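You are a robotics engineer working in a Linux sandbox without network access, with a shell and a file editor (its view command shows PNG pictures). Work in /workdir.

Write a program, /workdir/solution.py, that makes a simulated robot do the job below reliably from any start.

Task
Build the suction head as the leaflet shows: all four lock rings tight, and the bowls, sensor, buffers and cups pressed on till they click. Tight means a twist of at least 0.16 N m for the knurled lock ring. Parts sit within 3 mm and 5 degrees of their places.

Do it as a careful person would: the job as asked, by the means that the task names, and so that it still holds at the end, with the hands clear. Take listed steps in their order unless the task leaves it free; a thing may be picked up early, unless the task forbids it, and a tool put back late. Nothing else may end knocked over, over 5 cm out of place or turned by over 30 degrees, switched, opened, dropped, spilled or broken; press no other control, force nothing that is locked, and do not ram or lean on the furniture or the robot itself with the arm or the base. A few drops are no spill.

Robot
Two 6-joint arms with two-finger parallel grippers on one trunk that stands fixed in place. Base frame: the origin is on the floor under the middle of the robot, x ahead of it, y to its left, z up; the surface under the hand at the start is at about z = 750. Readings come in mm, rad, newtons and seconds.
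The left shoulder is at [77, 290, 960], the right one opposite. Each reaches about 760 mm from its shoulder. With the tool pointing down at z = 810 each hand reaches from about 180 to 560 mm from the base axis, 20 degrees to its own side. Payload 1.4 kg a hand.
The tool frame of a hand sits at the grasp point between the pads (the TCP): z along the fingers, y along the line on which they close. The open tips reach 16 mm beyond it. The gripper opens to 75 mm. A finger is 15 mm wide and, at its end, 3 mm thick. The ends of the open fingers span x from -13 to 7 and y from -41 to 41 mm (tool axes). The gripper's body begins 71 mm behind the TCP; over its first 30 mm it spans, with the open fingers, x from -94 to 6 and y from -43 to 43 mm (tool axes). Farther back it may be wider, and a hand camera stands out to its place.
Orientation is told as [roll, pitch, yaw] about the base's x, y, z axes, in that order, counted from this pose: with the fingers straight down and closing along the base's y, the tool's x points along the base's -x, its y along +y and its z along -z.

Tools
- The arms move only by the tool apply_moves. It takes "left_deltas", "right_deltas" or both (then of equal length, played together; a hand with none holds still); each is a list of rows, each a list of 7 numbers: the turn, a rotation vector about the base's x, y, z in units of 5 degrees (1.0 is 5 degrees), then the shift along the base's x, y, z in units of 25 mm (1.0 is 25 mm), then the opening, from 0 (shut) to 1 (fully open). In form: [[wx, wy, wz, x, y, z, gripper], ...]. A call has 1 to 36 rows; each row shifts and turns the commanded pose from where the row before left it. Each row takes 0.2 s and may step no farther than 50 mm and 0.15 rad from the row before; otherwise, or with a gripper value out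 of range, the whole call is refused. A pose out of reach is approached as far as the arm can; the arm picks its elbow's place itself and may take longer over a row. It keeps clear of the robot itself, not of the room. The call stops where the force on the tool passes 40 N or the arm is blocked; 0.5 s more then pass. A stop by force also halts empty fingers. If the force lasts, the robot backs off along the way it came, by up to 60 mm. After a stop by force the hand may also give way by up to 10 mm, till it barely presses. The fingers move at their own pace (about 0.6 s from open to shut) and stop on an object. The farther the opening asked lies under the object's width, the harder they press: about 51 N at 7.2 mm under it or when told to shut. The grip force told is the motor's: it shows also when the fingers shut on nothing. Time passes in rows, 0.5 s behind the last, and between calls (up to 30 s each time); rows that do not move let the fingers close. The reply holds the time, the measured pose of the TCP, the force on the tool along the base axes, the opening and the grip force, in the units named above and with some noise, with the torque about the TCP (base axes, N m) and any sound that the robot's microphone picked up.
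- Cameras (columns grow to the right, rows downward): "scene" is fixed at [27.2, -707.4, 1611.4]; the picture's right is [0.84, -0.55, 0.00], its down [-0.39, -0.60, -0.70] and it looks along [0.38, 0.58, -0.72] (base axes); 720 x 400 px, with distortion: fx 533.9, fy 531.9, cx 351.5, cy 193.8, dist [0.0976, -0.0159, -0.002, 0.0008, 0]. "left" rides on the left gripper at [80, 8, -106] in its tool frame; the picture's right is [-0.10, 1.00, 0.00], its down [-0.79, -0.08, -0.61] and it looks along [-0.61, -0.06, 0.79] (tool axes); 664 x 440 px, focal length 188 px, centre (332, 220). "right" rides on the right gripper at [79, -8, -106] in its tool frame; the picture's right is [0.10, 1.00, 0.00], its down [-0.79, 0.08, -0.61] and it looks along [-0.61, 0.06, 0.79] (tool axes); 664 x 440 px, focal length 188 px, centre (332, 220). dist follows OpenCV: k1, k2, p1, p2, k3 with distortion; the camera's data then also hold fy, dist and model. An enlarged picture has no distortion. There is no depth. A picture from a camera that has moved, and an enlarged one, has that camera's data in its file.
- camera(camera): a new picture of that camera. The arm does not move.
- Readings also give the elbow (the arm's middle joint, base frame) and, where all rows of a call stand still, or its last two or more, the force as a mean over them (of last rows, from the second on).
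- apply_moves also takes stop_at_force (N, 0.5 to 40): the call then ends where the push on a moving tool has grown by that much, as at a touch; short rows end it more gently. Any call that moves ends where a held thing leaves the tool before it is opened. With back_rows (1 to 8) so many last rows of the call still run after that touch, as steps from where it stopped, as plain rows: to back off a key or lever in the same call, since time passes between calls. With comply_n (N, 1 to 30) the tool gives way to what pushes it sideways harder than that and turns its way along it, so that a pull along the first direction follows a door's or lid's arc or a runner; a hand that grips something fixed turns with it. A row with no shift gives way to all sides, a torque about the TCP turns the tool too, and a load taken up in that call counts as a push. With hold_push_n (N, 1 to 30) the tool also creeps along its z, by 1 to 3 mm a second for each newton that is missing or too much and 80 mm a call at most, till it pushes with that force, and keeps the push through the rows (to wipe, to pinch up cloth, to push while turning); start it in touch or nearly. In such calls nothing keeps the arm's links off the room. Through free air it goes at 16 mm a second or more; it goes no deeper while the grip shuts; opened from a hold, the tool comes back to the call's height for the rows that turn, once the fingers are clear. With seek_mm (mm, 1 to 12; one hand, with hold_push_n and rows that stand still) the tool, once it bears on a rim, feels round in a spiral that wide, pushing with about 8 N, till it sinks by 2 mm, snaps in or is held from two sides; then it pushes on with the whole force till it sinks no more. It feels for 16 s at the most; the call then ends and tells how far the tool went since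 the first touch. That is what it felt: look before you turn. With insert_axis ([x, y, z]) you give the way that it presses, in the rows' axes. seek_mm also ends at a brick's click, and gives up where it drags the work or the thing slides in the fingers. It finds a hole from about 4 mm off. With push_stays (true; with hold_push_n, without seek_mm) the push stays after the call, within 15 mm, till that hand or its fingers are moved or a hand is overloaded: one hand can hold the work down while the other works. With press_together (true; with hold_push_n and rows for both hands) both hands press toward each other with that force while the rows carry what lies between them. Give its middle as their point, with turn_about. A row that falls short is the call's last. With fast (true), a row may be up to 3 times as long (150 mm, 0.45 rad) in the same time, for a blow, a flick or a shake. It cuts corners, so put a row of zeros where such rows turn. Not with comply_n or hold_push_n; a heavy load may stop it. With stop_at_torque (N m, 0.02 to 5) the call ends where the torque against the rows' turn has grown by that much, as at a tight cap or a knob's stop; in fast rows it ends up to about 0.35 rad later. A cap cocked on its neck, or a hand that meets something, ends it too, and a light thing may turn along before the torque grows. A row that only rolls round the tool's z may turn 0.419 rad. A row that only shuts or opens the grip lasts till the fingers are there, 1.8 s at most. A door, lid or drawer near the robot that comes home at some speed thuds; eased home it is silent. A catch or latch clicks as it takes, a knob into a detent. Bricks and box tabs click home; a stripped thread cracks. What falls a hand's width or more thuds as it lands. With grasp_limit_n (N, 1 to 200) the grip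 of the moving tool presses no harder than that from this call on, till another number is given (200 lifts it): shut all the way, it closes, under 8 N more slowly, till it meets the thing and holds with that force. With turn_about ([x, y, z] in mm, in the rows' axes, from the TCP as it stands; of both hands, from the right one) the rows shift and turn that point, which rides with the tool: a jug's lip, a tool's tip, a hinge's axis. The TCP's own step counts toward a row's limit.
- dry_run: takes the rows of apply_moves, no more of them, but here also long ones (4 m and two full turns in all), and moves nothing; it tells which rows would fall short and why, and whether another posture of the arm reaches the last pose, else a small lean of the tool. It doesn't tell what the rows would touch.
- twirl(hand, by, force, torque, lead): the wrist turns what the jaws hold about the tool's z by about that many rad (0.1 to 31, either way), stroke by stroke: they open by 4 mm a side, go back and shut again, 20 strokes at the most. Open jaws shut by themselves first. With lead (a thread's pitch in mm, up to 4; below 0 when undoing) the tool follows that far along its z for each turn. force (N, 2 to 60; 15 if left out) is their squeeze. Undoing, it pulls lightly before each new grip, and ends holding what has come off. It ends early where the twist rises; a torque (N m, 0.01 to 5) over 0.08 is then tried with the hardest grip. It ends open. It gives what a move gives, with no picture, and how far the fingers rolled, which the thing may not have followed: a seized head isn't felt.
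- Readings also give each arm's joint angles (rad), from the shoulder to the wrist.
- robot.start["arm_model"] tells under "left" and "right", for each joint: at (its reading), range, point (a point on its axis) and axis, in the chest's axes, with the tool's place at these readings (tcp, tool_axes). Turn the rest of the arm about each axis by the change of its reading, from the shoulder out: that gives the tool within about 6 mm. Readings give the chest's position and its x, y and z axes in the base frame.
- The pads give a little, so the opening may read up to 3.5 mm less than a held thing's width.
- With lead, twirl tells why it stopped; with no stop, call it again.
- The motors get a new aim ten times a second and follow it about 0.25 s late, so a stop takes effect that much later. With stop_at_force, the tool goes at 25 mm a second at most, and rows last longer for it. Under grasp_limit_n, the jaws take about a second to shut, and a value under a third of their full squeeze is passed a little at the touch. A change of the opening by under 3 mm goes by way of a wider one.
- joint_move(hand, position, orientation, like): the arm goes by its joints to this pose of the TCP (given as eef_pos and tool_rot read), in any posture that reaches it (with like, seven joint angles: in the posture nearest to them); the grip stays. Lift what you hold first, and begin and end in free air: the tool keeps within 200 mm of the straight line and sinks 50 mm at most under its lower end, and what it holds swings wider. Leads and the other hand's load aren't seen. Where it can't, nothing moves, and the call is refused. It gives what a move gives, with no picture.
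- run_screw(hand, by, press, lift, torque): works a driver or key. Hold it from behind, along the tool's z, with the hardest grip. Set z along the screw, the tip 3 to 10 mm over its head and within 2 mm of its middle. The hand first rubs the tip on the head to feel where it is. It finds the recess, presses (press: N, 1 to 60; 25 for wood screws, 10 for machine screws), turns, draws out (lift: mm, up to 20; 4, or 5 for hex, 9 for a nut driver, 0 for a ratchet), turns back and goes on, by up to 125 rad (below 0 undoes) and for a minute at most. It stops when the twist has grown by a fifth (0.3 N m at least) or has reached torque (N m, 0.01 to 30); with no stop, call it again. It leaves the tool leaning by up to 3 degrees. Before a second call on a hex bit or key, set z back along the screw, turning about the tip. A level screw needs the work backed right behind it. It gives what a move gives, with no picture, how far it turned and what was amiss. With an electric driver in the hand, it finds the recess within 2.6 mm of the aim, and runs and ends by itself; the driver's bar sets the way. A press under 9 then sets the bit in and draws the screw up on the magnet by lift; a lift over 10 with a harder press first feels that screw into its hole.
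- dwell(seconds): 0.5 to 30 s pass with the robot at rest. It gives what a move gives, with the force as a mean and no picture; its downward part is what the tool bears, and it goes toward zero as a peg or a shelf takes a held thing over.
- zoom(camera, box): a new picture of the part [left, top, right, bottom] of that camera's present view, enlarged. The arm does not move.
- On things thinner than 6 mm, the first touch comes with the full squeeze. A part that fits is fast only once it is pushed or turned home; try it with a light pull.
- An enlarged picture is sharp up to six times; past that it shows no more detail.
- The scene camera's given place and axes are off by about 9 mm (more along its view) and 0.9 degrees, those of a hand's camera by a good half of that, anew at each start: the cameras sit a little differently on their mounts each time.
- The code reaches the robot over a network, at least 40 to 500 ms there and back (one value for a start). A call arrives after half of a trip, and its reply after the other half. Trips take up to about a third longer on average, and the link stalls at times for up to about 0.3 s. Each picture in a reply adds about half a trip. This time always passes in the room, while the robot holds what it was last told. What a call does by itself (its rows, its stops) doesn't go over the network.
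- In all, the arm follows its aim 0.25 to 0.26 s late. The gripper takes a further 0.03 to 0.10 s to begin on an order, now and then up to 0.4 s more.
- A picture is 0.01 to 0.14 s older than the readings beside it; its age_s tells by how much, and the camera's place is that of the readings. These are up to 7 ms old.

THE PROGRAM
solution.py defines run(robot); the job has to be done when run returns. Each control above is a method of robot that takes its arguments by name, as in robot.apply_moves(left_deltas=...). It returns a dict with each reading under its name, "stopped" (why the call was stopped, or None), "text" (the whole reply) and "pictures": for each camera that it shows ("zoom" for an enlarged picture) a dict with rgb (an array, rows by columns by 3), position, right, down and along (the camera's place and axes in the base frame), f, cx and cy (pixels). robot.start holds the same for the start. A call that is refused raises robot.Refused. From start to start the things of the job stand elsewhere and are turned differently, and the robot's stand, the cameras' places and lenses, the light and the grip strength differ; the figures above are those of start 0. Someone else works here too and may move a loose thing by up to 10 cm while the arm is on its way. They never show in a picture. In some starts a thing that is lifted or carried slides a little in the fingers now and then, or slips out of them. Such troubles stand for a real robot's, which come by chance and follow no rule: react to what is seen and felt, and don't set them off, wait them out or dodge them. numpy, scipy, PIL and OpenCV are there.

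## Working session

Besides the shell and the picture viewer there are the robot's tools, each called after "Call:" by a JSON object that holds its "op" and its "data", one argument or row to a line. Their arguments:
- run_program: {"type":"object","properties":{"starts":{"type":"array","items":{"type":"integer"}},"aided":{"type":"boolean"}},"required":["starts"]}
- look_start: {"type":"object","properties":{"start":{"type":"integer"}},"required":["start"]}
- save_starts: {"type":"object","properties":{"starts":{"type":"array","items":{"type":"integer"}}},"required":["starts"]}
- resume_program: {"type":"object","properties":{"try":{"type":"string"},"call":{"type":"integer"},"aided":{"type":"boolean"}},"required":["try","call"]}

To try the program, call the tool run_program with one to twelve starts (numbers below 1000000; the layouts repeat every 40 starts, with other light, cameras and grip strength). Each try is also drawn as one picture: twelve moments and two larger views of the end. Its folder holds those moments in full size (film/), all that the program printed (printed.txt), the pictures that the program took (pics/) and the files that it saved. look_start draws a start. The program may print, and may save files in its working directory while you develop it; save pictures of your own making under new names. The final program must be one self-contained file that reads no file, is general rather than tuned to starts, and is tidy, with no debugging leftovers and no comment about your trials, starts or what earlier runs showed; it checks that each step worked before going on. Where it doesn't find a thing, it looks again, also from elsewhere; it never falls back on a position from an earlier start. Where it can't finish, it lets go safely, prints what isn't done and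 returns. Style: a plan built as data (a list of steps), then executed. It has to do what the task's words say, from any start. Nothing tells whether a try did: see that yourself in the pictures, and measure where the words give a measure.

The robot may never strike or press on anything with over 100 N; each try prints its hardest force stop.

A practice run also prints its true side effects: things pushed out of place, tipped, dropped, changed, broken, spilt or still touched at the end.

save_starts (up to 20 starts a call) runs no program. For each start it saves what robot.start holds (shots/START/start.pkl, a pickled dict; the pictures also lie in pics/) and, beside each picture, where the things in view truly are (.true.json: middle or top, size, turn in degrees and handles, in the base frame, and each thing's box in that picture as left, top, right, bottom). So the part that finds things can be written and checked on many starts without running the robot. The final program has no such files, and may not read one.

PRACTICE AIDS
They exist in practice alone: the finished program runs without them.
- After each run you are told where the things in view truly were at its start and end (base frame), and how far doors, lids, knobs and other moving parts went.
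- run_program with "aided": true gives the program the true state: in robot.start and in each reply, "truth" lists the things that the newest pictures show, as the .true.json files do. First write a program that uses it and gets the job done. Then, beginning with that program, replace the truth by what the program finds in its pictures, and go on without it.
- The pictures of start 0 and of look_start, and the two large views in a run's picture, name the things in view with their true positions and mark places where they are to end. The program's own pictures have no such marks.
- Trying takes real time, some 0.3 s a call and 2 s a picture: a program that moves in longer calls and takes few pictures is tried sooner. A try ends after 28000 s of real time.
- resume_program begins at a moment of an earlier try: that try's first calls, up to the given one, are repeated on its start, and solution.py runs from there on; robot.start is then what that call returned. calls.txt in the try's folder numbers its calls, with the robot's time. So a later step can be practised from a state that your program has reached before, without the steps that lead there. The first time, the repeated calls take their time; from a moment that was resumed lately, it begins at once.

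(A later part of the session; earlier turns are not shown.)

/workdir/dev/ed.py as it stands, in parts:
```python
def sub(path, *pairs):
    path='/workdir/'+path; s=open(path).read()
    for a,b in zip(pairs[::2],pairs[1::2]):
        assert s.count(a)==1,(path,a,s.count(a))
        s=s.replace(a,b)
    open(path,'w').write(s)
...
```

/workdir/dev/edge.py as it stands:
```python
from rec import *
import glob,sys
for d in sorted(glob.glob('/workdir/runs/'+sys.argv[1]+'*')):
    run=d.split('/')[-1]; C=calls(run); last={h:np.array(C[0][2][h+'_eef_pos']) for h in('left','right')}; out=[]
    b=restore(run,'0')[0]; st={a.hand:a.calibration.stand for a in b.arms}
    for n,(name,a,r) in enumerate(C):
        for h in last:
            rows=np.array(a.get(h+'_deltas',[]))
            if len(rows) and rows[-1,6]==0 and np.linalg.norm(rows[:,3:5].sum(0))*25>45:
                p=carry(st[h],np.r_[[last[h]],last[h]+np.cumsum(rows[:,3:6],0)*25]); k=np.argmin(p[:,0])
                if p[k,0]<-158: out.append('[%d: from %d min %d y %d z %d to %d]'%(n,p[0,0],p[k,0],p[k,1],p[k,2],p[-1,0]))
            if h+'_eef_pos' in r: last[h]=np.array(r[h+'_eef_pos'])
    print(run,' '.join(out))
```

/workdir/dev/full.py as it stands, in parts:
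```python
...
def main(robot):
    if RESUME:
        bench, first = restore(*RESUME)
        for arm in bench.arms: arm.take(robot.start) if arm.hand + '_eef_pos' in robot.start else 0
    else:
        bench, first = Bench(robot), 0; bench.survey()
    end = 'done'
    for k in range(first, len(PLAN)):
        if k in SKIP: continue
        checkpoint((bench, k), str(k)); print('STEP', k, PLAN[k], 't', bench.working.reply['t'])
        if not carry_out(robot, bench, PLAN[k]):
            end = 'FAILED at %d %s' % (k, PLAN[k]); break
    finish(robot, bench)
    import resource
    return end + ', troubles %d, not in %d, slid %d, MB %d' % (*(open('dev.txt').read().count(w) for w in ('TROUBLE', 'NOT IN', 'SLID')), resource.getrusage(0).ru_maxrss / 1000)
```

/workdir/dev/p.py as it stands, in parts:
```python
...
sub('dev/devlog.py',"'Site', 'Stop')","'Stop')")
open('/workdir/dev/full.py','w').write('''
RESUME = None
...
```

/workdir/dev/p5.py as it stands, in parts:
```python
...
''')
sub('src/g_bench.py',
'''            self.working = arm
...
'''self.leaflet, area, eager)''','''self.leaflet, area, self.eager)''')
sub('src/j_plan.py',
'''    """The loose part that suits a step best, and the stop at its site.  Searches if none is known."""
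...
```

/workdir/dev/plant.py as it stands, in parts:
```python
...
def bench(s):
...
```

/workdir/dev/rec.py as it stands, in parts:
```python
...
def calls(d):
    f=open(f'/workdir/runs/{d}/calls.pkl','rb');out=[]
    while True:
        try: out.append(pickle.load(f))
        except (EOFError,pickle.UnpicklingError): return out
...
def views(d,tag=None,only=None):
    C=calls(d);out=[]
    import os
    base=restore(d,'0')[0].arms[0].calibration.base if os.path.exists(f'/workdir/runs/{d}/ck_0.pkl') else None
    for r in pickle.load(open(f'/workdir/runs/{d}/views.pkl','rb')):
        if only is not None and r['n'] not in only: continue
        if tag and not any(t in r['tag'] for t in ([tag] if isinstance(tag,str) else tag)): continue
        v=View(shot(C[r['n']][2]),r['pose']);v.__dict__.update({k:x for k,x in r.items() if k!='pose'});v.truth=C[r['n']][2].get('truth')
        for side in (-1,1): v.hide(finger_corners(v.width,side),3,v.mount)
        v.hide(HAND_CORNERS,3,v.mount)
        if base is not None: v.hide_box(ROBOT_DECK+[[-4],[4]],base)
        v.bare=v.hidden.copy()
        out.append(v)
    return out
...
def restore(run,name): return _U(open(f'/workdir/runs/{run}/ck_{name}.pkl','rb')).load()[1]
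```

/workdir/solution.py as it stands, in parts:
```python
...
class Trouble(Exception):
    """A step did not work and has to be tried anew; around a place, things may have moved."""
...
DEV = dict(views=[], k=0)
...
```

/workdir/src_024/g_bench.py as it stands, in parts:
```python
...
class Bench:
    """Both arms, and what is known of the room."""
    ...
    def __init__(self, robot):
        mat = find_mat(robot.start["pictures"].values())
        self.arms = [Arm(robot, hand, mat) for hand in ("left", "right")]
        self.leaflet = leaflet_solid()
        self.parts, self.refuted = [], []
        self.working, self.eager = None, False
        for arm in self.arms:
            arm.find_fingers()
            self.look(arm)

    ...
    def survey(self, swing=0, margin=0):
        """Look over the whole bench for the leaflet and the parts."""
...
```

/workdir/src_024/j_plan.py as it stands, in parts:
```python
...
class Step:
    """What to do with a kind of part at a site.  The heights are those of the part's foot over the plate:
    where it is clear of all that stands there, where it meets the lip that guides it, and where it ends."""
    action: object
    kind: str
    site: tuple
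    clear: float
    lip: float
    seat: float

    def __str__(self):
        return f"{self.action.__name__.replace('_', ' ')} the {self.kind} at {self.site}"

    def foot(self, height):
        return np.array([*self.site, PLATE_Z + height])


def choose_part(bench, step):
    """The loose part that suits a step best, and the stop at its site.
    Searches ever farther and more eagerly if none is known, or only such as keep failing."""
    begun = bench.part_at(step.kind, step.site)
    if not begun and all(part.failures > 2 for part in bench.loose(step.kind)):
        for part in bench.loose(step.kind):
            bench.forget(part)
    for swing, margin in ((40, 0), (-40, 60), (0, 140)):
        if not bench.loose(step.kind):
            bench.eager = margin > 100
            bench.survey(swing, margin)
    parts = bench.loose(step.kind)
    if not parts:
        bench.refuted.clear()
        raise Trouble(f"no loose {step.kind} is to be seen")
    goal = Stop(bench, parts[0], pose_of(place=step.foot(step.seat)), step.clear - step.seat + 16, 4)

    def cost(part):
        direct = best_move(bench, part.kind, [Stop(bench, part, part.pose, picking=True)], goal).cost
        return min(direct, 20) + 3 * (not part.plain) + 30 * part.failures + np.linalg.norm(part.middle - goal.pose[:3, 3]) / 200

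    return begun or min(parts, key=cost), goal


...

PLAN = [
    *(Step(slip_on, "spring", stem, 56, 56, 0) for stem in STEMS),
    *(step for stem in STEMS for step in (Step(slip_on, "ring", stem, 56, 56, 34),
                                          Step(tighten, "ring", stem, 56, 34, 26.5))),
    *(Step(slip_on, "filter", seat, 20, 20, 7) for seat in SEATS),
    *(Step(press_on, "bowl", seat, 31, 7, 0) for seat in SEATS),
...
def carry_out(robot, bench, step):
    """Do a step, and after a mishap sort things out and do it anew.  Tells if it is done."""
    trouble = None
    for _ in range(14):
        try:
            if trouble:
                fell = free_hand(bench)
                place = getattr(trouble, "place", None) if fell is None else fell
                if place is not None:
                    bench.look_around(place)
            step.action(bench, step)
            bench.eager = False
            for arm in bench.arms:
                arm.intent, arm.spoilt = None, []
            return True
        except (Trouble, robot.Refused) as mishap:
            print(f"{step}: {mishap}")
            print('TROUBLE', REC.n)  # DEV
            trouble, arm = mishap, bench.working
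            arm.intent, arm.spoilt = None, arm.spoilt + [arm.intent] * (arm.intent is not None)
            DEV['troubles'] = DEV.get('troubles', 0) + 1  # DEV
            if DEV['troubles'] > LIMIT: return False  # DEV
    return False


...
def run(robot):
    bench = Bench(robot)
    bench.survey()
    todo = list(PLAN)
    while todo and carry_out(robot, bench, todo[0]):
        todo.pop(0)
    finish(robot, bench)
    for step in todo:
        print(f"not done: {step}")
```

View /workdir/start0/pics/000_scene.png

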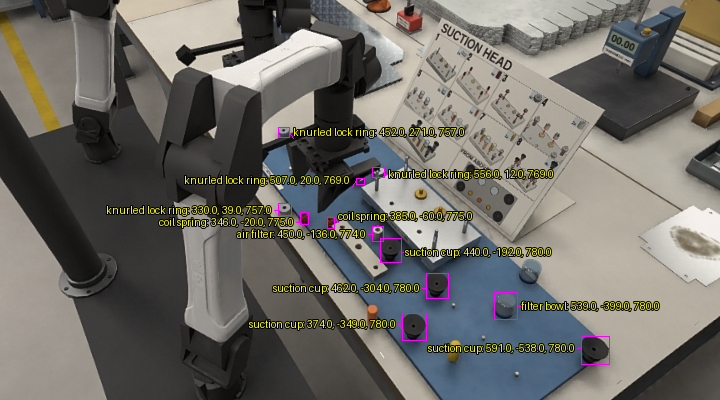

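```bash
cd /workdir/dev && cat > p8.py <<'E'
from ed import *
sub('src/j_plan.py',
'''    site: tuple
    clear: float
    lip: float
    seat: float

    def __str__(self):
        return f"{self.action.__name__.replace('_', ' ')} the {self.kind} at {self.site}"
''','''    site: tuple = ()
    clear: float = 0
    lip: float = 0
    seat: float = 0

    def __str__(self):
        return f"{self.action.__name__.replace('_', ' ')} the {self.kind}" + (f" at {self.site}" if self.site else "")
''',
'''def choose_part(bench, step):
''','''def look_over(bench, step):
    """See where the leaflet and the parts are."""
    bench.survey()
    if not bench.parts:
        raise Trouble("no part is to be seen")


def choose_part(bench, step):
''',
'''PLAN = [
''','''PLAN = [
    Step(look_over, "bench"),
''',
'''        except (Trouble, robot.Refused) as mishap:
            print(f"{step}: {mishap}")
''','''        except (Trouble, ValueError, robot.Refused) as mishap:
            print(f"{step}: {mishap}")
            if isinstance(mishap, ValueError): traceback.print_exc(file=sys.stdout)  # DEV
''',
'''            except (Trouble, robot.Refused) as mishap:
                print(f"clearing''','''            except (Trouble, ValueError, robot.Refused) as mishap:
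                print(f"clearing''',
'''    bench = Bench(robot)
    bench.survey()
    todo = list(PLAN)
''','''    bench, todo = Bench(robot), list(PLAN)
''')
sub('src/g_bench.py','''        self.working, self.eager = None, False
''','''        self.working, self.eager = self.arms[1], False
''')
sub('dev/full.py','''Bench(robot), 0; bench.survey()''','''Bench(robot), 0''')
sub('dev/rec.py',"""restore(d,'0')[0].arms[0].calibration.base if os.path.exists(f'/workdir/runs/{d}/ck_0.pkl')""","""restore(d,'1')[0].arms[0].calibration.base if os.path.exists(f'/workdir/runs/{d}/ck_1.pkl')""")
sub('dev/edge.py',"restore(run,'0')","restore(run,'1')")
E
python p8.py && python build.py full.py && python -c "import ast;ast.parse(open('/workdir/solution.py').read())"
```

```text
(no output)
```

Call:
{"op": "run_program", "data": {
  "starts": [2,0,1,12,42,45,46,47,49,51,55,58]
}}

```text
start 2: the program ran to its end; ended at 4958 s after 2887 calls; force stops 0; side effects: sh cup1 on the floor; picture: runs/025_start2/film.png
truly, at the start (base frame, mm): coil spring middle [309.0, 37.0, 775.0], turned 11.0 degrees; coil spring middle [423.0, -2.0, 775.0], turned 63.0 degrees; coil spring middle [232.0, 89.0, 763.0], turned -135.0 degrees; coil spring middle [320.0, 129.0, 775.0], turned -138.0 degrees; air filter middle [366.0, 89.0, 774.0], turned -43.0 degrees; air filter middle [256.0, -103.0, 774.0], turned -13.0 degrees; knurled lock ring middle [235.0, 219.0, 760.0], turned 146.0 degrees; suction cup middle [370.0, -345.0, 780.0], turned -90.0 degrees; knurled lock ring middle [359.0, 176.0, 769.0], turned 46.0 degrees; suction cup middle [226.0, -371.0, 765.0], turned 94.0 degrees; knurled lock ring middle [423.0, 80.0, 769.0], turned -162.0 degrees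; suction cup middle [433.0, -316.0, 780.0], turned 152.0 degrees; knurled lock ring middle [355.0, -69.0, 769.0], turned 116.0 degrees; suction cup middle [500.0, -418.0, 780.0], turned 98.0 degrees; filter bowl middle [302.0, -278.0, 780.0], turned -130.0 degrees; buffer peg middle [293.0, 183.0, 790.0], turned 124.0 degrees
truly, at the end (base frame, mm): coil spring middle [483.0, -50.0, 807.0], turned -2.0 degrees; coil spring middle [483.0, -240.0, 807.0], turned -15.0 degrees; coil spring middle [408.0, -240.0, 807.0], turned 160.0 degrees; coil spring middle [407.0, -49.0, 807.0], turned -155.0 degrees; air filter middle [475.0, -115.0, 813.0], turned -65.0 degrees; air filter middle [475.0, -176.0, 813.0], turned -12.0 degrees; knurled lock ring middle [407.0, -240.0, 828.0], turned 144.0 degrees; suction cup middle [483.0, -240.0, 855.0], turned -68.0 degrees; knurled lock ring middle [407.0, -50.0, 828.0], turned 23.0 degrees; knurled lock ring middle [483.0, -50.0, 828.0], turned 103.0 degrees; suction cup middle [484.0, -50.0, 855.0], turned -178.0 degrees; knurled lock ring middle [483.0, -240.0, 828.0], turned 124.0 degrees; suction cup middle [408.0, -50.0, 855.0], turned 135.0 degrees; filter bowl middle [475.0, -114.0, 813.0], turned -108.0 degrees; buffer peg middle [411.0, -99.0, 808.0], turned 79.0 degrees; filter bowl middle [475.0, -176.0, 813.0], turned 174.0 degrees
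wall 8051 cpu 521 FAILED at 23 press on the cup at (-38.0, -95.0), troubles 13, not in 0, slid 0, MB 285

start 0: the program ran to its end; ended at 1542 s after 1091 calls; force stops 0; side effects: none; picture: runs/025_start0/film.png
truly, at the start (base frame, mm): coil spring middle [434.0, 209.0, 775.0], turned -170.0 degrees; coil spring middle [385.0, -60.0, 775.0], turned -44.0 degrees; coil spring middle [346.0, -20.0, 775.0], turned 67.0 degrees; coil spring middle [440.0, 107.0, 775.0], turned 14.0 degrees; air filter middle [333.0, 206.0, 762.0], turned 98.0 degrees; air filter middle [450.0, -136.0, 774.0], turned -143.0 degrees; knurled lock ring middle [452.0, 271.0, 757.0], turned -22.0 degrees; suction cup middle [440.0, -192.0, 780.0], turned -176.0 degrees; knurled lock ring middle [330.0, 39.0, 757.0], turned -123.0 degrees; suction cup middle [374.0, -349.0, 780.0], turned -76.0 degrees; knurled lock ring middle [507.0, 20.0, 769.0], turned 37.0 degrees; suction cup middle [462.0, -304.0, 780.0], turned -119.0 degrees; knurled lock ring middle [556.0, 12.0, 769.0], turned -71.0 degrees; suction cup middle [591.0, -538.0, 780.0], turned 0.0 degrees; filter bowl middle [539.0, -399.0, 780.0], turned -125.0 degrees; buffer peg middle [435.0, 24.0, 790.0], turned 46.0 degrees
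truly, at the end (base frame, mm): coil spring middle [583.0, -240.0, 807.0], turned 138.0 degrees; coil spring middle [506.0, -240.0, 807.0], turned -152.0 degrees; coil spring middle [507.0, -50.0, 807.0], turned 53.0 degrees; coil spring middle [584.0, -50.0, 807.0], turned 5.0 degrees; air filter middle [575.0, -176.0, 813.0], turned 82.0 degrees; air filter middle [575.0, -114.0, 813.0], turned -125.0 degrees; knurled lock ring middle [507.0, -240.0, 828.0], turned -163.0 degrees; suction cup middle [584.0, -50.0, 855.0], turned -161.0 degrees; knurled lock ring middle [508.0, -50.0, 828.0], turned -94.0 degrees; suction cup middle [508.0, -50.0, 855.0], turned -31.0 degrees; knurled lock ring middle [584.0, -50.0, 828.0], turned -22.0 degrees; suction cup middle [583.0, -240.0, 855.0], turned -134.0 degrees; knurled lock ring middle [583.0, -240.0, 828.0], turned -35.0 degrees; suction cup middle [507.0, -240.0, 855.0], turned 38.0 degrees; filter bowl middle [575.0, -114.0, 813.0], turned -86.0 degrees; buffer peg middle [511.0, -99.0, 808.0], turned 17.0 degrees
wall 3607 cpu 56 done, troubles 1, not in 0, slid 1, MB 283

start 1: the program ran to its end; ended at 1470 s after 1032 calls; force stops 0; side effects: none; picture: runs/025_start1/film.png
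truly, at the start (base frame, mm): coil spring middle [413.0, 52.0, 775.0], turned -16.0 degrees; coil spring middle [307.0, 249.0, 775.0], turned -10.0 degrees; coil spring middle [330.0, -18.0, 775.0], turned 13.0 degrees; coil spring middle [256.0, 146.0, 775.0], turned -107.0 degrees; air filter middle [254.0, 15.0, 774.0], turned 151.0 degrees; air filter middle [396.0, 296.0, 774.0], turned -17.0 degrees; knurled lock ring middle [344.0, 355.0, 757.0], turned 27.0 degrees; suction cup middle [446.0, -256.0, 780.0], turned 66.0 degrees; knurled lock ring middle [228.0, 240.0, 757.0], turned -103.0 degrees; suction cup middle [282.0, -200.0, 780.0], turned 126.0 degrees; knurled lock ring middle [439.0, 130.0, 769.0], turned -34.0 degrees; suction cup middle [254.0, -428.0, 780.0], turned -14.0 degrees; knurled lock ring middle [346.0, 72.0, 769.0], turned 40.0 degrees; suction cup middle [496.0, -420.0, 780.0], turned 58.0 degrees; filter bowl middle [292.0, -295.0, 780.0], turned 12.0 degrees; buffer peg middle [346.0, -207.0, 790.0], turned 168.0 degrees
truly, at the end (base frame, mm): coil spring middle [483.0, 0.0, 807.0], turned -70.0 degrees; coil spring middle [407.0, 0.0, 807.0], turned -40.0 degrees; coil spring middle [483.0, -190.0, 807.0], turned -9.0 degrees; coil spring middle [406.0, -190.0, 807.0], turned -151.0 degrees; air filter middle [475.0, -64.0, 813.0], turned 122.0 degrees; air filter middle [475.0, -126.0, 813.0], turned -63.0 degrees; knurled lock ring middle [407.0, 0.0, 828.0], turned -32.0 degrees; suction cup middle [483.0, 0.0, 855.0], turned 29.0 degrees; knurled lock ring middle [407.0, -190.0, 828.0], turned 138.0 degrees; suction cup middle [483.0, -190.0, 855.0], turned 96.0 degrees; knurled lock ring middle [483.0, -190.0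, 828.0], turned -79.0 degrees; suction cup middle [407.0, -190.0, 855.0], turned 31.0 degrees; knurled lock ring middle [483.0, 0.0, 828.0], turned 19.0 degrees; suction cup middle [407.0, 0.0, 855.0], turned 118.0 degrees; filter bowl middle [475.0, -64.0, 813.0], turned -2.0 degrees; buffer peg middle [411.0, -141.0, 808.0], turned 167.0 degrees
wall 3443 cpu 86 done, troubles 1, not in 0, slid 0, MB 278

start 12: the program ran to its end; ended at 1404 s after 953 calls; force stops 0; side effects: none; picture: runs/025_start12/film.png
truly, at the start (base frame, mm): coil spring middle [284.0, 233.0, 775.0], turned 111.0 degrees; coil spring middle [323.0, 118.0, 775.0], turned -9.0 degrees; coil spring middle [311.0, 310.0, 775.0], turned 126.0 degrees; coil spring middle [359.0, 317.0, 775.0], turned 177.0 degrees; air filter middle [445.0, 239.0, 774.0], turned -159.0 degrees; air filter middle [352.0, 393.0, 762.0], turned -123.0 degrees; knurled lock ring middle [261.0, 87.0, 769.0], turned -29.0 degrees; suction cup middle [307.0, -156.0, 780.0], turned -103.0 degrees; knurled lock ring middle [437.0, 415.0, 757.0], turned -17.0 degrees; suction cup middle [267.0, -310.0, 780.0], turned -4.0 degrees; knurled lock ring middle [234.0, 270.0, 763.0], turned 87.0 degrees; suction cup middle [547.0, -299.0, 768.0], turned -69.0 degrees; knurled lock ring middle [448.0, 118.0, 769.0], turned -167.0 degrees; suction cup middle [532.0, -429.0, 780.0], turned 114.0 degrees; filter bowl middle [364.0, -279.0, 780.0], turned 39.0 degrees; buffer peg middle [246.0, 33.0, 790.0], turned 62.0 degrees
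truly, at the end (base frame, mm): coil spring middle [407.0, -139.0, 807.0], turned -1.0 degrees; coil spring middle [483.0, 50.0, 807.0], turned -9.0 degrees; coil spring middle [408.0, 51.0, 807.0], turned 87.0 degrees; coil spring middle [483.0, -140.0, 807.0], turned 103.0 degrees; air filter middle [475.0, -14.0, 813.0], turned -122.0 degrees; air filter middle [475.0, -76.0, 813.0], turned 176.0 degrees; knurled lock ring middle [483.0, -140.0, 828.0], turned -112.0 degrees; suction cup middle [483.0, 50.0, 855.0], turned -73.0 degrees; knurled lock ring middle [407.0, 50.0, 828.0], turned -69.0 degrees; suction cup middle [483.0, -140.0, 855.0], turned 34.0 degrees; knurled lock ring middle [407.0, -140.0, 828.0], turned 140.0 degrees; suction cup middle [407.0, 50.0, 855.0], turned -17.0 degrees; knurled lock ring middle [483.0, 50.0, 828.0], turned -107.0 degrees; suction cup middle [407.0, -140.0, 855.0], turned 151.0 degrees; filter bowl middle [475.0, -76.0, 813.0], turned 39.0 degrees; buffer peg middle [411.0, 1.0, 808.0], turned 17.0 degrees
wall 3222 cpu 58 done, troubles 0, not in 0, slid 1, MB 275

start 42: the program ran to its end; ended at 1403 s after 960 calls; force stops 0; side effects: none; picture: runs/025_start42/film.png
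truly, at the start (base frame, mm): coil spring middle [309.0, 37.0, 775.0], turned 11.0 degrees; coil spring middle [423.0, -2.0, 775.0], turned 63.0 degrees; coil spring middle [232.0, 89.0, 763.0], turned -135.0 degrees; coil spring middle [320.0, 129.0, 775.0], turned -138.0 degrees; air filter middle [366.0, 89.0, 774.0], turned -43.0 degrees; air filter middle [256.0, -103.0, 774.0], turned -13.0 degrees; knurled lock ring middle [235.0, 219.0, 760.0], turned 146.0 degrees; suction cup middle [370.0, -345.0, 780.0], turned -90.0 degrees; knurled lock ring middle [359.0, 176.0, 769.0], turned 46.0 degrees; suction cup middle [226.0, -371.0, 765.0], turned 94.0 degrees; knurled lock ring middle [423.0, 80.0, 769.0], turned -162.0 degrees; suction cup middle [433.0, -316.0, 780.0], turned 152.0 degrees; knurled lock ring middle [355.0, -69.0, 769.0], turned 116.0 degrees; suction cup middle [500.0, -418.0, 780.0], turned 98.0 degrees; filter bowl middle [302.0, -278.0, 780.0], turned -130.0 degrees; buffer peg middle [293.0, 183.0, 790.0], turned 124.0 degrees
truly, at the end (base frame, mm): coil spring middle [483.0, -50.0, 807.0], turned -3.0 degrees; coil spring middle [483.0, -240.0, 807.0], turned -18.0 degrees; coil spring middle [407.0, -240.0, 807.0], turned 167.0 degrees; coil spring middle [407.0, -49.0, 807.0], turned -154.0 degrees; air filter middle [475.0, -114.0, 813.0], turned -65.0 degrees; air filter middle [475.0, -176.0, 813.0], turned -10.0 degrees; knurled lock ring middle [407.0, -240.0, 828.0], turned -75.0 degrees; suction cup middle [483.0, -240.0, 855.0], turned -68.0 degrees; knurled lock ring middle [407.0, -50.0, 828.0], turned 23.0 degrees; suction cup middle [407.0, -240.0, 855.0], turned 39.0 degrees; knurled lock ring middle [483.0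, -50.0, 828.0], turned -177.0 degrees; suction cup middle [483.0, -50.0, 855.0], turned -179.0 degrees; knurled lock ring middle [483.0, -240.0, 828.0], turned 123.0 degrees; filter bowl middle [475.0, -114.0, 813.0], turned -108.0 degrees; filter bowl middle [475.0, -176.0, 813.0], turned 174.0 degrees; buffer peg middle [411.0, -191.0, 808.0], turned 83.0 degrees
wall 3342 cpu 65 done, troubles 2, not in 1, slid 1, MB 286

start 45: the program ran to its end; ended at 1488 s after 937 calls; force stops 0; side effects: none; picture: runs/025_start45/film.png
truly, at the start (base frame, mm): coil spring middle [234.0, 337.0, 775.0], turned 80.0 degrees; coil spring middle [352.0, 431.0, 763.0], turned 56.0 degrees; coil spring middle [313.0, 288.0, 775.0], turned -127.0 degrees; coil spring middle [299.0, 102.0, 775.0], turned 103.0 degrees; air filter middle [289.0, -56.0, 774.0], turned -105.0 degrees; air filter middle [263.0, 238.0, 774.0], turned -32.0 degrees; knurled lock ring middle [265.0, 153.0, 769.0], turned -28.0 degrees; suction cup middle [200.0, -69.0, 780.0], turned -109.0 degrees; knurled lock ring middle [202.0, 266.0, 769.0], turned -90.0 degrees; suction cup middle [202.0, -250.0, 780.0], turned 101.0 degrees; knurled lock ring middle [355.0, 188.0, 769.0], turned -46.0 degrees; suction cup middle [466.0, -336.0, 780.0], turned 165.0 degrees; knurled lock ring middle [279.0, 361.0, 769.0], turned 38.0 degrees; suction cup middle [471.0, -410.0, 768.0], turned -119.0 degrees; filter bowl middle [270.0, -214.0, 780.0], turned 38.0 degrees; buffer peg middle [385.0, 240.0, 790.0], turned -38.0 degrees
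truly, at the end (base frame, mm): coil spring middle [357.0, 101.0, 807.0], turned -33.0 degrees; coil spring middle [357.0, -90.0, 807.0], turned -57.0 degrees; coil spring middle [433.0, 100.0, 807.0], turned -156.0 degrees; coil spring middle [432.0, -91.0, 807.0], turned -18.0 degrees; air filter middle [424.0, 36.0, 813.0], turned -131.0 degrees; air filter middle [425.0, -26.0, 813.0], turned -117.0 degrees; knurled lock ring middle [433.0, -90.0, 828.0], turned -58.0 degrees; suction cup middle [357.0, 100.0, 855.0], turned 145.0 degrees; knurled lock ring middle [357.0, -90.0, 828.0], turned -7.0 degrees; suction cup middle [357.0, -90.0, 855.0], turned -102.0 degrees; knurled lock ring middle [433.0, 100.0, 828.0], turned -61.0 degrees; suction cup middle [433.0, 100.0, 855.0], turned -150.0 degrees; knurled lock ring middle [357.0, 100.0, 828.0], turned 59.0 degrees; suction cup middle [433.0, -90.0, 855.0], turned -73.0 degrees; filter bowl middle [425.0, 36.0, 813.0], turned 75.0 degrees; buffer peg middle [361.0, 51.0, 808.0], turned -38.0 degrees
wall 3303 cpu 76 done, troubles 1, not in 0, slid 0, MB 288

start 46: the program ran to its end; ended at 1822 s after 1033 calls; force stops 1, the hardest at 40 N; side effects: none; picture: runs/025_start46/film.png
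truly, at the start (base frame, mm): coil spring middle [223.0, -42.0, 775.0], turned 154.0 degrees; coil spring middle [367.0, 164.0, 775.0], turned 0.0 degrees; coil spring middle [367.0, 77.0, 775.0], turned 34.0 degrees; coil spring middle [319.0, 292.0, 763.0], turned -19.0 degrees; air filter middle [319.0, 61.0, 774.0], turned -130.0 degrees; air filter middle [198.0, 40.0, 774.0], turned -140.0 degrees; knurled lock ring middle [219.0, 211.0, 769.0], turned 162.0 degrees; suction cup middle [395.0, -437.0, 780.0], turned 40.0 degrees; knurled lock ring middle [345.0, 240.0, 769.0], turned 104.0 degrees; suction cup middle [200.0, -393.0, 780.0], turned 78.0 degrees; knurled lock ring middle [275.0, 274.0, 757.0], turned 37.0 degrees; suction cup middle [343.0, -520.0, 780.0], turned -124.0 degrees; knurled lock ring middle [404.0, 180.0, 769.0], turned 83.0 degrees; suction cup middle [474.0, -395.0, 780.0], turned 75.0 degrees; filter bowl middle [476.0, -337.0, 780.0], turned -79.0 degrees; buffer peg middle [188.0, -216.0, 778.0], turned 96.0 degrees
truly, at the end (base frame, mm): coil spring middle [432.0, -241.0, 807.0], turned 117.0 degrees; coil spring middle [433.0, -51.0, 807.0], turned 48.0 degrees; coil spring middle [357.0, -240.0, 807.0], turned -20.0 degrees; air filter middle [424.0, -114.0, 813.0], turned -161.0 degrees; air filter middle [425.0, -177.0, 813.0], turned -56.0 degrees; knurled lock ring middle [433.0, -240.0, 828.0], turned -77.0 degrees; suction cup middle [433.0, -50.0, 855.0], turned 107.0 degrees; suction cup middle [357.0, -240.0, 855.0], turned 63.0 degrees; knurled lock ring middle [357.0, -240.0, 828.0], turned -52.0 degrees; suction cup middle [433.0, -240.0, 855.0], turned -73.0 degrees; knurled lock ring middle [433.0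, -50.0, 828.0], turned 127.0 degrees; suction cup middle [357.0, -50.0, 855.0], turned 135.0 degrees; filter bowl middle [425.0, -176.0, 813.0], turned -101.0 degrees; buffer peg middle [361.0, -99.0, 808.0], turned 88.0 degrees; filter bowl middle [425.0, -114.0, 813.0], turned -63.0 degrees; buffer peg middle [361.0, -191.0, 808.0], turned 66.0 degrees
wall 3999 cpu 86 done, troubles 2, not in 1, slid 1, MB 281

start 47: the program ran to its end; ended at 1594 s after 1059 calls; force stops 0; side effects: none; picture: runs/025_start47/film.png
truly, at the start (base frame, mm): coil spring middle [493.0, -269.0, 775.0], turned 90.0 degrees; coil spring middle [598.0, -55.0, 775.0], turned -120.0 degrees; coil spring middle [663.0, -16.0, 763.0], turned -155.0 degrees; coil spring middle [425.0, -40.0, 763.0], turned 120.0 degrees; air filter middle [290.0, -168.0, 762.0], turned 74.0 degrees; air filter middle [366.0, -125.0, 774.0], turned -64.0 degrees; knurled lock ring middle [510.0, -145.0, 769.0], turned 43.0 degrees; suction cup middle [209.0, -381.0, 780.0], turned -129.0 degrees; knurled lock ring middle [528.0, -11.0, 769.0], turned -135.0 degrees; knurled lock ring middle [355.0, -171.0, 769.0], turned -132.0 degrees; suction cup middle [286.0, -608.0, 780.0], turned 145.0 degrees; knurled lock ring middle [434.0, -91.0, 769.0], turned 61.0 degrees; suction cup middle [165.0, -738.0, 768.0], turned 18.0 degrees; filter bowl middle [238.0, -509.0, 780.0], turned -56.0 degrees; buffer peg middle [623.0, -127.0, 790.0], turned -53.0 degrees; filter bowl middle [304.0, -530.0, 780.0], turned 53.0 degrees
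truly, at the end (base frame, mm): coil spring middle [483.0, -342.0, 807.0], turned 64.0 degrees; coil spring middle [348.0, -476.0, 807.0], turned 177.0 degrees; coil spring middle [294.0, -422.0, 807.0], turned 131.0 degrees; coil spring middle [429.0, -288.0, 807.0], turned 165.0 degrees; air filter middle [388.0, -425.0, 813.0], turned 91.0 degrees; air filter middle [432.0, -381.0, 813.0], turned -103.0 degrees; knurled lock ring middle [483.0, -342.0, 828.0], turned 28.0 degrees; suction cup middle [483.0, -342.0, 855.0], turned -62.0 degrees; knurled lock ring middle [295.0, -422.0, 828.0], turned 173.0 degrees; suction cup middle [295.0, -422.0, 855.0], turned -10.0 degrees; knurled lock ring middle [349.0, -476.0, 828.0], turned 137.0 degrees; suction cup middle [349.0, -476.0, 855.0], turned 175.0 degrees; knurled lock ring middle [430.0, -288.0, 828.0], turned 8.0 degrees; suction cup middle [430.0, -288.0, 855.0], turned 100.0 degrees; filter bowl middle [388.0, -425.0, 813.0], turned -35.0 degrees; buffer peg middle [333.0, -390.0, 809.0], turned -104.0 degrees
wall 3718 cpu 91 done, troubles 1, not in 0, slid 0, MB 309

start 49: the program ran to its end; ended at 1420 s after 890 calls; force stops 0; side effects: none; picture: runs/025_start49/film.png
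truly, at the start (base frame, mm): coil spring middle [208.0, -141.0, 775.0], turned 97.0 degrees; coil spring middle [357.0, 315.0, 763.0], turned 113.0 degrees; coil spring middle [299.0, -18.0, 775.0], turned 151.0 degrees; coil spring middle [183.0, 127.0, 763.0], turned 68.0 degrees; air filter middle [214.0, 180.0, 774.0], turned 67.0 degrees; air filter middle [291.0, -99.0, 774.0], turned -76.0 degrees; knurled lock ring middle [366.0, 23.0, 769.0], turned 133.0 degrees; suction cup middle [295.0, -439.0, 780.0], turned -112.0 degrees; knurled lock ring middle [182.0, -90.0, 760.0], turned 144.0 degrees; suction cup middle [301.0, -175.0, 780.0], turned 85.0 degrees; knurled lock ring middle [233.0, 92.0, 769.0], turned 90.0 degrees; suction cup middle [208.0, -340.0, 780.0], turned -91.0 degrees; knurled lock ring middle [410.0, 268.0, 757.0], turned -124.0 degrees; suction cup middle [446.0, -494.0, 780.0], turned -113.0 degrees; filter bowl middle [269.0, -285.0, 780.0], turned 112.0 degrees; buffer peg middle [238.0, -24.0, 790.0], turned 21.0 degrees
truly, at the end (base frame, mm): coil spring middle [433.0, -240.0, 807.0], turned 21.0 degrees; coil spring middle [357.0, -49.0, 807.0], turned 60.0 degrees; coil spring middle [434.0, -51.0, 807.0], turned 58.0 degrees; coil spring middle [357.0, -240.0, 807.0], turned 157.0 degrees; air filter middle [425.0, -176.0, 813.0], turned -60.0 degrees; air filter middle [425.0, -115.0, 813.0], turned -61.0 degrees; knurled lock ring middle [433.0, -50.0, 828.0], turned 126.0 degrees; suction cup middle [433.0, -240.0, 855.0], turned -74.0 degrees; knurled lock ring middle [357.0, -240.0, 828.0], turned -113.0 degrees; suction cup middle [434.0, -50.0, 855.0], turned 108.0 degrees; knurled lock ring middle [433.0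, -240.0, 828.0], turned -7.0 degrees; suction cup middle [357.0, -240.0, 855.0], turned -166.0 degrees; knurled lock ring middle [357.0, -50.0, 828.0], turned 93.0 degrees; suction cup middle [358.0, -50.0, 855.0], turned -46.0 degrees; filter bowl middle [425.0, -114.0, 813.0], turned 141.0 degrees; buffer peg middle [361.0, -99.0, 808.0], turned -23.0 degrees
wall 3320 cpu 58 done, troubles 0, not in 0, slid 0, MB 282

start 51: the program ran to its end; ended at 1512 s after 982 calls; force stops 0; side effects: none; picture: runs/025_start51/film.png
truly, at the start (base frame, mm): coil spring middle [518.0, 282.0, 775.0], turned 159.0 degrees; coil spring middle [371.0, 259.0, 775.0], turned -69.0 degrees; coil spring middle [452.0, 185.0, 775.0], turned -118.0 degrees; coil spring middle [452.0, 344.0, 775.0], turned -141.0 degrees; air filter middle [327.0, 316.0, 759.0], turned 89.0 degrees; air filter middle [410.0, 336.0, 774.0], turned 92.0 degrees; knurled lock ring middle [369.0, 107.0, 769.0], turned 113.0 degrees; suction cup middle [335.0, 43.0, 768.0], turned -6.0 degrees; knurled lock ring middle [490.0, 189.0, 769.0], turned 77.0 degrees; suction cup middle [437.0, -55.0, 780.0], turned 133.0 degrees; knurled lock ring middle [404.0, 393.0, 757.0], turned 154.0 degrees; suction cup middle [327.0, -114.0, 765.0], turned 24.0 degrees; knurled lock ring middle [422.0, 266.0, 769.0], turned 140.0 degrees; suction cup middle [610.0, -326.0, 780.0], turned -173.0 degrees; filter bowl middle [592.0, -204.0, 780.0], turned 131.0 degrees; buffer peg middle [404.0, -253.0, 790.0], turned -7.0 degrees
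truly, at the end (base frame, mm): coil spring middle [507.0, 51.0, 807.0], turned 129.0 degrees; coil spring middle [583.0, -140.0, 807.0], turned -114.0 degrees; coil spring middle [584.0, 50.0, 807.0], turned -163.0 degrees; coil spring middle [507.0, -139.0, 807.0], turned 173.0 degrees; air filter middle [575.0, -76.0, 813.0], turned 165.0 degrees; air filter middle [575.0, -14.0, 813.0], turned 56.0 degrees; knurled lock ring middle [583.0, -140.0, 828.0], turned 67.0 degrees; suction cup middle [508.0, 50.0, 855.0], turned -13.0 degrees; knurled lock ring middle [583.0, 50.0, 828.0], turned 69.0 degrees; suction cup middle [583.0, 50.0, 855.0], turned 125.0 degrees; knurled lock ring middle [507.0, -140.0, 828.0], turned 94.0 degrees; suction cup middle [507.0, -140.0, 855.0], turned -79.0 degrees; knurled lock ring middle [507.0, 50.0, 828.0], turned 109.0 degrees; suction cup middle [583.0, -140.0, 855.0], turned -159.0 degrees; filter bowl middle [575.0, -14.0, 813.0], turned 85.0 degrees; buffer peg middle [511.0, -91.0, 808.0], turned 1.0 degrees
wall 3484 cpu 73 done, troubles 0, not in 0, slid 0, MB 288

start 55: the program ran to its end; ended at 1565 s after 927 calls; force stops 0; side effects: none; picture: runs/025_start55/film.png
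truly, at the start (base frame, mm): coil spring middle [309.0, 116.0, 775.0], turned -146.0 degrees; coil spring middle [305.0, -91.0, 775.0], turned -151.0 degrees; coil spring middle [376.0, 325.0, 763.0], turned -4.0 degrees; coil spring middle [345.0, 348.0, 763.0], turned -150.0 degrees; air filter middle [257.0, 296.0, 774.0], turned -153.0 degrees; air filter middle [211.0, -96.0, 774.0], turned -149.0 degrees; knurled lock ring middle [210.0, 277.0, 769.0], turned -64.0 degrees; suction cup middle [279.0, -382.0, 780.0], turned 92.0 degrees; knurled lock ring middle [408.0, 194.0, 769.0], turned -33.0 degrees; suction cup middle [396.0, -275.0, 780.0], turned -32.0 degrees; knurled lock ring middle [277.0, 163.0, 769.0], turned -115.0 degrees; suction cup middle [214.0, -415.0, 780.0], turned 23.0 degrees; knurled lock ring middle [302.0, 5.0, 769.0], turned -147.0 degrees; suction cup middle [509.0, -459.0, 768.0], turned 140.0 degrees; filter bowl middle [293.0, -205.0, 780.0], turned 86.0 degrees; buffer peg middle [187.0, 101.0, 778.0], turned 59.0 degrees
truly, at the end (base frame, mm): coil spring middle [433.0, -1.0, 807.0], turned -166.0 degrees; coil spring middle [433.0, -191.0, 807.0], turned -138.0 degrees; coil spring middle [356.0, -189.0, 807.0], turned -137.0 degrees; coil spring middle [357.0, 1.0, 807.0], turned -164.0 degrees; air filter middle [424.0, -126.0, 813.0], turned 78.0 degrees; air filter middle [425.0, -64.0, 813.0], turned 56.0 degrees; knurled lock ring middle [357.0, -190.0, 828.0], turned 167.0 degrees; suction cup middle [433.0, -190.0, 855.0], turned 122.0 degrees; knurled lock ring middle [357.0, 0.0, 828.0], turned -2.0 degrees; suction cup middle [433.0, 0.0, 855.0], turned 5.0 degrees; knurled lock ring middle [433.0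, 0.0, 828.0], turned -123.0 degrees; suction cup middle [357.0, 0.0, 855.0], turned 52.0 degrees; knurled lock ring middle [433.0, -190.0, 828.0], turned 176.0 degrees; suction cup middle [357.0, -190.0, 856.0], turned 177.0 degrees; filter bowl middle [425.0, -64.0, 813.0], turned 102.0 degrees; buffer peg middle [361.0, -141.0, 808.0], turned -106.0 degrees
wall 3461 cpu 76 done, troubles 1, not in 0, slid 1, MB 278

start 58: the program ran to its end; ended at 1665 s after 1054 calls; force stops 0; side effects: none; picture: runs/025_start58/film.png
truly, at the start (base frame, mm): coil spring middle [220.0, 217.0, 757.0], turned 83.0 degrees; coil spring middle [322.0, -169.0, 775.0], turned 33.0 degrees; coil spring middle [274.0, 21.0, 775.0], turned -80.0 degrees; coil spring middle [383.0, 272.0, 757.0], turned 0.0 degrees; air filter middle [234.0, -202.0, 762.0], turned -87.0 degrees; air filter middle [343.0, -53.0, 774.0], turned 107.0 degrees; knurled lock ring middle [292.0, 277.0, 757.0], turned -36.0 degrees; suction cup middle [224.0, -255.0, 765.0], turned -88.0 degrees; knurled lock ring middle [336.0, 118.0, 769.0], turned 147.0 degrees; suction cup middle [310.0, -432.0, 780.0], turned -42.0 degrees; knurled lock ring middle [421.0, 299.0, 757.0], turned -23.0 degrees; suction cup middle [545.0, -371.0, 768.0], turned 176.0 degrees; knurled lock ring middle [343.0, 268.0, 757.0], turned -161.0 degrees; suction cup middle [530.0, -503.0, 780.0], turned -132.0 degrees; filter bowl middle [295.0, -316.0, 780.0], turned -126.0 degrees; buffer peg middle [355.0, -239.0, 790.0], turned 124.0 degrees
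truly, at the end (base frame, mm): coil spring middle [407.0, -240.0, 807.0], turned 140.0 degrees; coil spring middle [483.0, -240.0, 807.0], turned -3.0 degrees; air filter middle [476.0, -176.0, 813.0], turned -102.0 degrees; air filter middle [475.0, -114.0, 813.0], turned 49.0 degrees; knurled lock ring middle [483.0, -240.0, 828.0], turned -95.0 degrees; suction cup middle [407.0, -240.0, 855.0], turned 116.0 degrees; suction cup middle [483.0, -240.0, 855.0], turned -176.0 degrees; knurled lock ring middle [407.0, -240.0, 828.0], turned 123.0 degrees; filter bowl middle [475.0, -114.0, 813.0], turned -96.0 degrees; filter bowl middle [475.0, -176.0, 813.0], turned -158.0 degrees; buffer peg middle [411.0, -191.0, 808.0], turned 137.0 degrees; sheet sensor middle [411.0, -145.0, 810.0], turned -162.0 degrees
wall 3571 cpu 110 done, troubles 1, not in 0, slid 3, MB 286
```

```bash
cd /workdir/runs; for r in 025_*; do echo $r; grep -A1 -E '^(look|slip|press|tighten|clearing)' $r/dev.txt | grep -v '^--' | paste - - | cut -c1-170; done; grep -A22 'STEP 23' 025_start2/dev.txt | cut -c1-170
```

```text
025_start0
tighten the ring at (38.0, 95.0): the fingers did not shut on the ring	TROUBLE 263
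025_start1
slip on the spring at (38.0, 95.0): the spring is gone from its place	TROUBLE 65
025_start12
025_start2
slip on the ring at (38.0, 95.0): the ring has slipped from the fingers	TROUBLE 189
press on the cup at (-38.0, -95.0): the arm was stopped in row 6 (right hand): the held thing left the tool; the commanded pose is now the measured one	TROUBLE 946
press on the cup at (-38.0, -95.0): no loose cup is to be seen	TROUBLE 1133
press on the cup at (-38.0, -95.0): no loose cup is to be seen	TROUBLE 1308
press on the cup at (-38.0, -95.0): no loose cup is to be seen	TROUBLE 1483
press on the cup at (-38.0, -95.0): no loose cup is to be seen	TROUBLE 1658
press on the cup at (-38.0, -95.0): no loose cup is to be seen	TROUBLE 1833
press on the cup at (-38.0, -95.0): no loose cup is to be seen	TROUBLE 2008
press on the cup at (-38.0, -95.0): no loose cup is to be seen	TROUBLE 2183
press on the cup at (-38.0, -95.0): no loose cup is to be seen	TROUBLE 2358
press on the cup at (-38.0, -95.0): no loose cup is to be seen	TROUBLE 2533
press on the cup at (-38.0, -95.0): no loose cup is to be seen	TROUBLE 2708
press on the cup at (-38.0, -95.0): no loose cup is to be seen	TROUBLE 2883
025_start42
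slip on the ring at (-38.0, -95.0): the ring is not between the fingers	TROUBLE 465
slip on the ring at (-38.0, -95.0): the ring is not between the fingers	TROUBLE 486
025_start45
slip on the ring at (-38.0, 95.0): the ring has slipped from the fingers	TROUBLE 379
025_start46
slip on the spring at (38.0, 95.0): the spring is not between the fingers	TROUBLE 68
slip on the spring at (38.0, 95.0): the fingers did not shut on the spring	TROUBLE 83
025_start47
press on the sensor at (-34.0, 0.0): the sensor does not click	TROUBLE 753
025_start49
025_start51
025_start55
slip on the spring at (38.0, -95.0): the spring is gone from its place	TROUBLE 99
025_start58
slip on the spring at (38.0, -95.0): the spring is gone from its place	TROUBLE 94
STEP 23 press on the cup at (-38.0, -95.0) t 1455.1
  inspect cup 0.28 0.78 [-0.95  0.12  0.28]
pick cup [-220.6  -226.26    3.02] [-0.95  0.11  0.28] right tilt -70 cost 6.1 direct
  confirm cup 0.71 0.91 [-203.34 -227.5    -2.05] moved [0.11 0.72 0.01]
  land [-1.56  1.53  0.77]
  land [ 0.46  1.17 -0.32]
  at part [ 0.15 -1.87  0.13]
press on the cup at (-38.0, -95.0): the arm was stopped in row 6 (right hand): the held thing left the tool; the commanded pose is now the measured one
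TROUBLE 946
  patches 50 
  patches 50 [(-72, -108, 0.27), (-72, -84, 0.25), (-48, -132, 0.22), (-240, -372, 0.22), (-240, -204, 0.2), (-144, -84, 0.2), (-240, -348, 0.19), (-72, -132, 0.19), (-24
  patches 200 
  patches 100 [(72, 516, 0.31), (96, 516, 0.31), (144, 444, 0.31), (144, 468, 0.29), (120, 516, 0.29), (120, 492, 0.28), (120, 468, 0.28), (-72, 12, 0.27), (-72, -12, 0.2
  patches 200 
  patches 100 [(72, 528, 0.35), (120, 504, 0.32), (120, 480, 0.29), (144, 456, 0.29), (-48, 120, 0.27), (96, 528, 0.25), (-72, -24, 0.24), (48, 120, 0.24), (24, 120, 0.24
    LOOSE 1.0 1.0 [-3.69 -1.25  2.19 -0.09 -0.26 -0.09]
  patches 200 
  patches 100 [(48, 568, 0.33), (48, 592, 0.3), (72, 568, 0.3), (120, 496, 0.3), (72, 592, 0.29), (48, 544, 0.29), (72, 544, 0.28), (72, 520, 0.28), (144, 664, 0.28), (14
press on the cup at (-38.0, -95.0): no loose cup is to be seen
TROUBLE 1133
  patches 200 
  patches 100 [(72, 516, 0.32), (144, 444, 0.3), (120, 516, 0.3), (96, 516, 0.3), (120, 492, 0.29), (144, 468, 0.28), (120, 468, 0.28), (-72, 12, 0.26), (-72, -12, 0.24),
  patches 200 
```

```bash
cd /workdir/dev && cat > gf.py <<'E'
from rec import *
import sys,re
C=calls(sys.argv[1])
for n,(name,a,r) in enumerate(C):
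    if int(sys.argv[2])<=n<=int(sys.argv[3]) and 't' in r:
        h='left' if 'left_deltas' in a or a.get('hand')=='left' else 'right'
        extra=[l for l in r['text'].splitlines() if not re.match(r'(t|\w+ joints allow[^:]*|left_\w[\w ]*|right_\w[\w ]*|chest \w+):', l)]
        print(n,name[:5],len(a.get(h+'_deltas',[])),r['t'],np.array(r[h+'_eef_pos']),'rot',np.array(r[h+'_tool_rot']),'F',np.array(r[h+'_force']),'w',r[h+'_gripper_width'],'g',r[h+'_grasp_force'],' | '.join(extra)[:90])
E
python gf.py 025_start2 938 948; echo; python gf.py 024_start2 890 900; echo;  python gf.py 025_start2 184 192; echo; python gf.py 025_start45 374 381; grep -A14 'pick cup \[-22' ../runs/025_start42/dev.txt | cut -c1-150
```

```text
940 apply 1 1471.7 [ 212.2 -367.8  817.5] rot [ 0.26 -0.01 -0.17] F [-0.7  1.6  1.6] w 54.5 g 0.0 
941 apply 5 1473.4 [ 211.6 -368.1  803.1] rot [ 0.26 -0.01 -0.17] F [0.9 1.7 1.9] w 54.5 g 0.1 
942 apply 5 1475.1 [ 213.6 -368.5  802. ] rot [ 0.26 -0.01 -0.17] F [ 0.8 -0.1 -0.4] w 54.5 g 0.1 
943 apply 4 1476.5 [ 211.6 -367.6  782.6] rot [ 0.26 -0.01 -0.17] F [ 1.6 -0.3  2. ] w 54.5 g 0.1 
945 apply 1 1478.5 [ 211.2 -367.4  781.9] rot [ 0.26 -0.01 -0.17] F [-0.5  0.4  3.9] w 38.4 g 54.3 
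946 apply 6 1480.7 [ 218.3 -369.9  818.7] rot [ 0.26 -0.02 -0.16] F [0.2 0.1 0.1] w 0.3 g 37.6 heard: thud, thud, thud, thud | stopped in row 6 (right hand): the held thing left the too
947 apply 1 1481.6 [ 218.2 -369.8  818.7] rot [ 0.26 -0.02 -0.16] F [-0.6  1.3  0.2] w 0.3 g 37.0 heard: thud
948 apply 2 1482.8 [ 218.2 -369.8  818.7] rot [ 0.26 -0.02 -0.16] F [ 0.1 -0.6  1.2] w 0.3 g 37.8 

890 apply 1 1385.0 [ 214.3 -369.3  817.5] rot [ 0.26 -0.01 -0.16] F [0.8 0.6 1.3] w 54.6 g 0.0 
891 apply 5 1386.7 [ 212.6 -369.9  802.7] rot [ 0.26 -0.01 -0.17] F [-1.4  0.5  2.5] w 54.6 g 0.0 
892 apply 4 1388.2 [ 209.3 -367.9  782.1] rot [ 0.27 -0.01 -0.17] F [0.5 0.7 2.2] w 54.6 g 0.1 
894 apply 1 1390.0 [ 208.1 -367.4  781.3] rot [ 0.27  0.   -0.17] F [0.4 1.4 2.3] w 38.4 g 54.3 
895 apply 6 1391.9 [ 214.  -369.8  815.3] rot [ 0.27 -0.01 -0.17] F [-0.7  0.1 -2.6] w 38.4 g 53.7 
896 apply 2 1393.0 [ 215.8 -370.8  854.2] rot [ 0.26 -0.02 -0.17] F [ 0.5 -0.1 -2.5] w 38.4 g 54.1 
898 apply 24 1395.8 [ 246.  -343.5 1001.4] rot [ 0.42  0.07 -0.34] F [ 4.4 -0.8  2.1] w 0.0 g 41.2 heard: thud, thud, thud, thud | stopped in row 9 (right hand): the held thing left the too
899 apply 1 1396.7 [ 245.8 -343.5 1001.6] rot [ 0.42  0.07 -0.34] F [ 3.3 -0.7  1.8] w 0.0 g 41.5 heard: thud
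900 apply 2 1397.8 [ 245.7 -343.5 1001.5] rot [ 0.42  0.07 -0.34] F [ 2.4 -1.3  0.9] w 0.0 g 41.5 

184 apply 2 263.7 [423.8  73.2 784.3] rot [-0.01 -0.31  0.81] F [1.2 0.5 0.9] w 40.3 g 0.1 
186 apply 1 265.1 [423.5  73.4 784.2] rot [-0.01 -0.31  0.81] F [-0.9 -1.1  2. ] w 24.4 g 53.8 
187 apply 6 267.0 [423.4  71.9 812.1] rot [-0.01 -0.3   0.81] F [ 2.1  2.7 -2.9] w 24.4 g 54.3 
188 apply 2 268.1 [422.8  71.5 838.9] rot [-0.01 -0.29  0.81] F [ 4.   4.1 -1.5] w 15.2 g 0.0 
190 apply 1 269.3 [422.9  71.3 838.4] rot [-0.01 -0.29  0.81] F [-0.7  0.3 -0.4] w 0.0 g 40.5 stopped in row 1 (right hand): the held thing left the tool; the commanded pose is now the
191 apply 2 270.4 [422.4  70.6 832.3] rot [-0.01 -0.29  0.81] F [2.  2.  1.2] w 0.0 g 40.1 
192 apply 1 271.6 [422.2  70.6 832.1] rot [-0.01 -0.29  0.81] F [ 0.  -0.4  2. ] w 9.9 g 0.0 

374 apply 2 616.4 [276.5 367.4 788.1] rot [ 0.02 -0.22  0.49] F [-2.6 -0.5  0.8] w 39.4 g 0.0 
376 apply 1 617.6 [276.4 367.1 787.7] rot [ 0.02 -0.22  0.49] F [-0.8 -0.8  2.7] w 24.5 g 49.8 
377 apply 6 619.5 [276.8 368.  822.4] rot [ 0.02 -0.22  0.49] F [-1.4 -0.4 -3.1] w 24.5 g 49.6 
378 apply 2 620.5 [277.1 368.3 848.4] rot [ 0.02 -0.22  0.49] F [ 0.3 -1.3 -3.1] w 4.3 g 0.0 
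380 apply 1 621.6 [277.  368.1 848.1] rot [ 0.02 -0.22  0.49] F [-0.1 -0.6 -0.2] w 0.2 g 38.2 stopped in row 1 (left hand): the held thing left the tool; the commanded pose is now the 
381 apply 2 622.6 [275.7 367.8 846.3] rot [ 0.02 -0.22  0.49] F [0.3 0.5 1.9] w 0.2 g 38.7 
pick cup [-220.5  -226.23    3.32] [-0.96  0.1   0.27] right tilt -70 cost 6.5 direct
  land [-0.93  1.26 -0.45]
  land [-0.41  0.87 -0.92]
  at part [-1.26 -1.31 -0.77]
  slipped 0.80 [0. 0.] -1.0 
  hold 0.82 0.92 w 38.6 [-0.1  -0.29 -1.49 -0.07  1.64  0.  ]
  slipped 0.77 [0. 0.] -1.0 
  hold 0.82 0.94 w 38.6 [-0.07 -0.24 -1.28 -0.63  1.78 -0.  ]
  over [ 0.73 -1.52 11.94] [-0.11  0.99]
  land [-0.44  0.45 -0.09]
  slipped 0.77 [0. 0.] -1.5 
  hold 0.8 0.93 w 38.6 [-0.06 -0.26 -1.32 -0.67  1.78  0.  ]
  over [-0.51  0.45 -0.44] [0.17 0.03]
  lower [-38.16 -93.87  50.64] [-4.6, 2.3, 4.0] False
  lower [-38.24 -92.96  50.05] [-2.9, -0.3, 4.4] False
```

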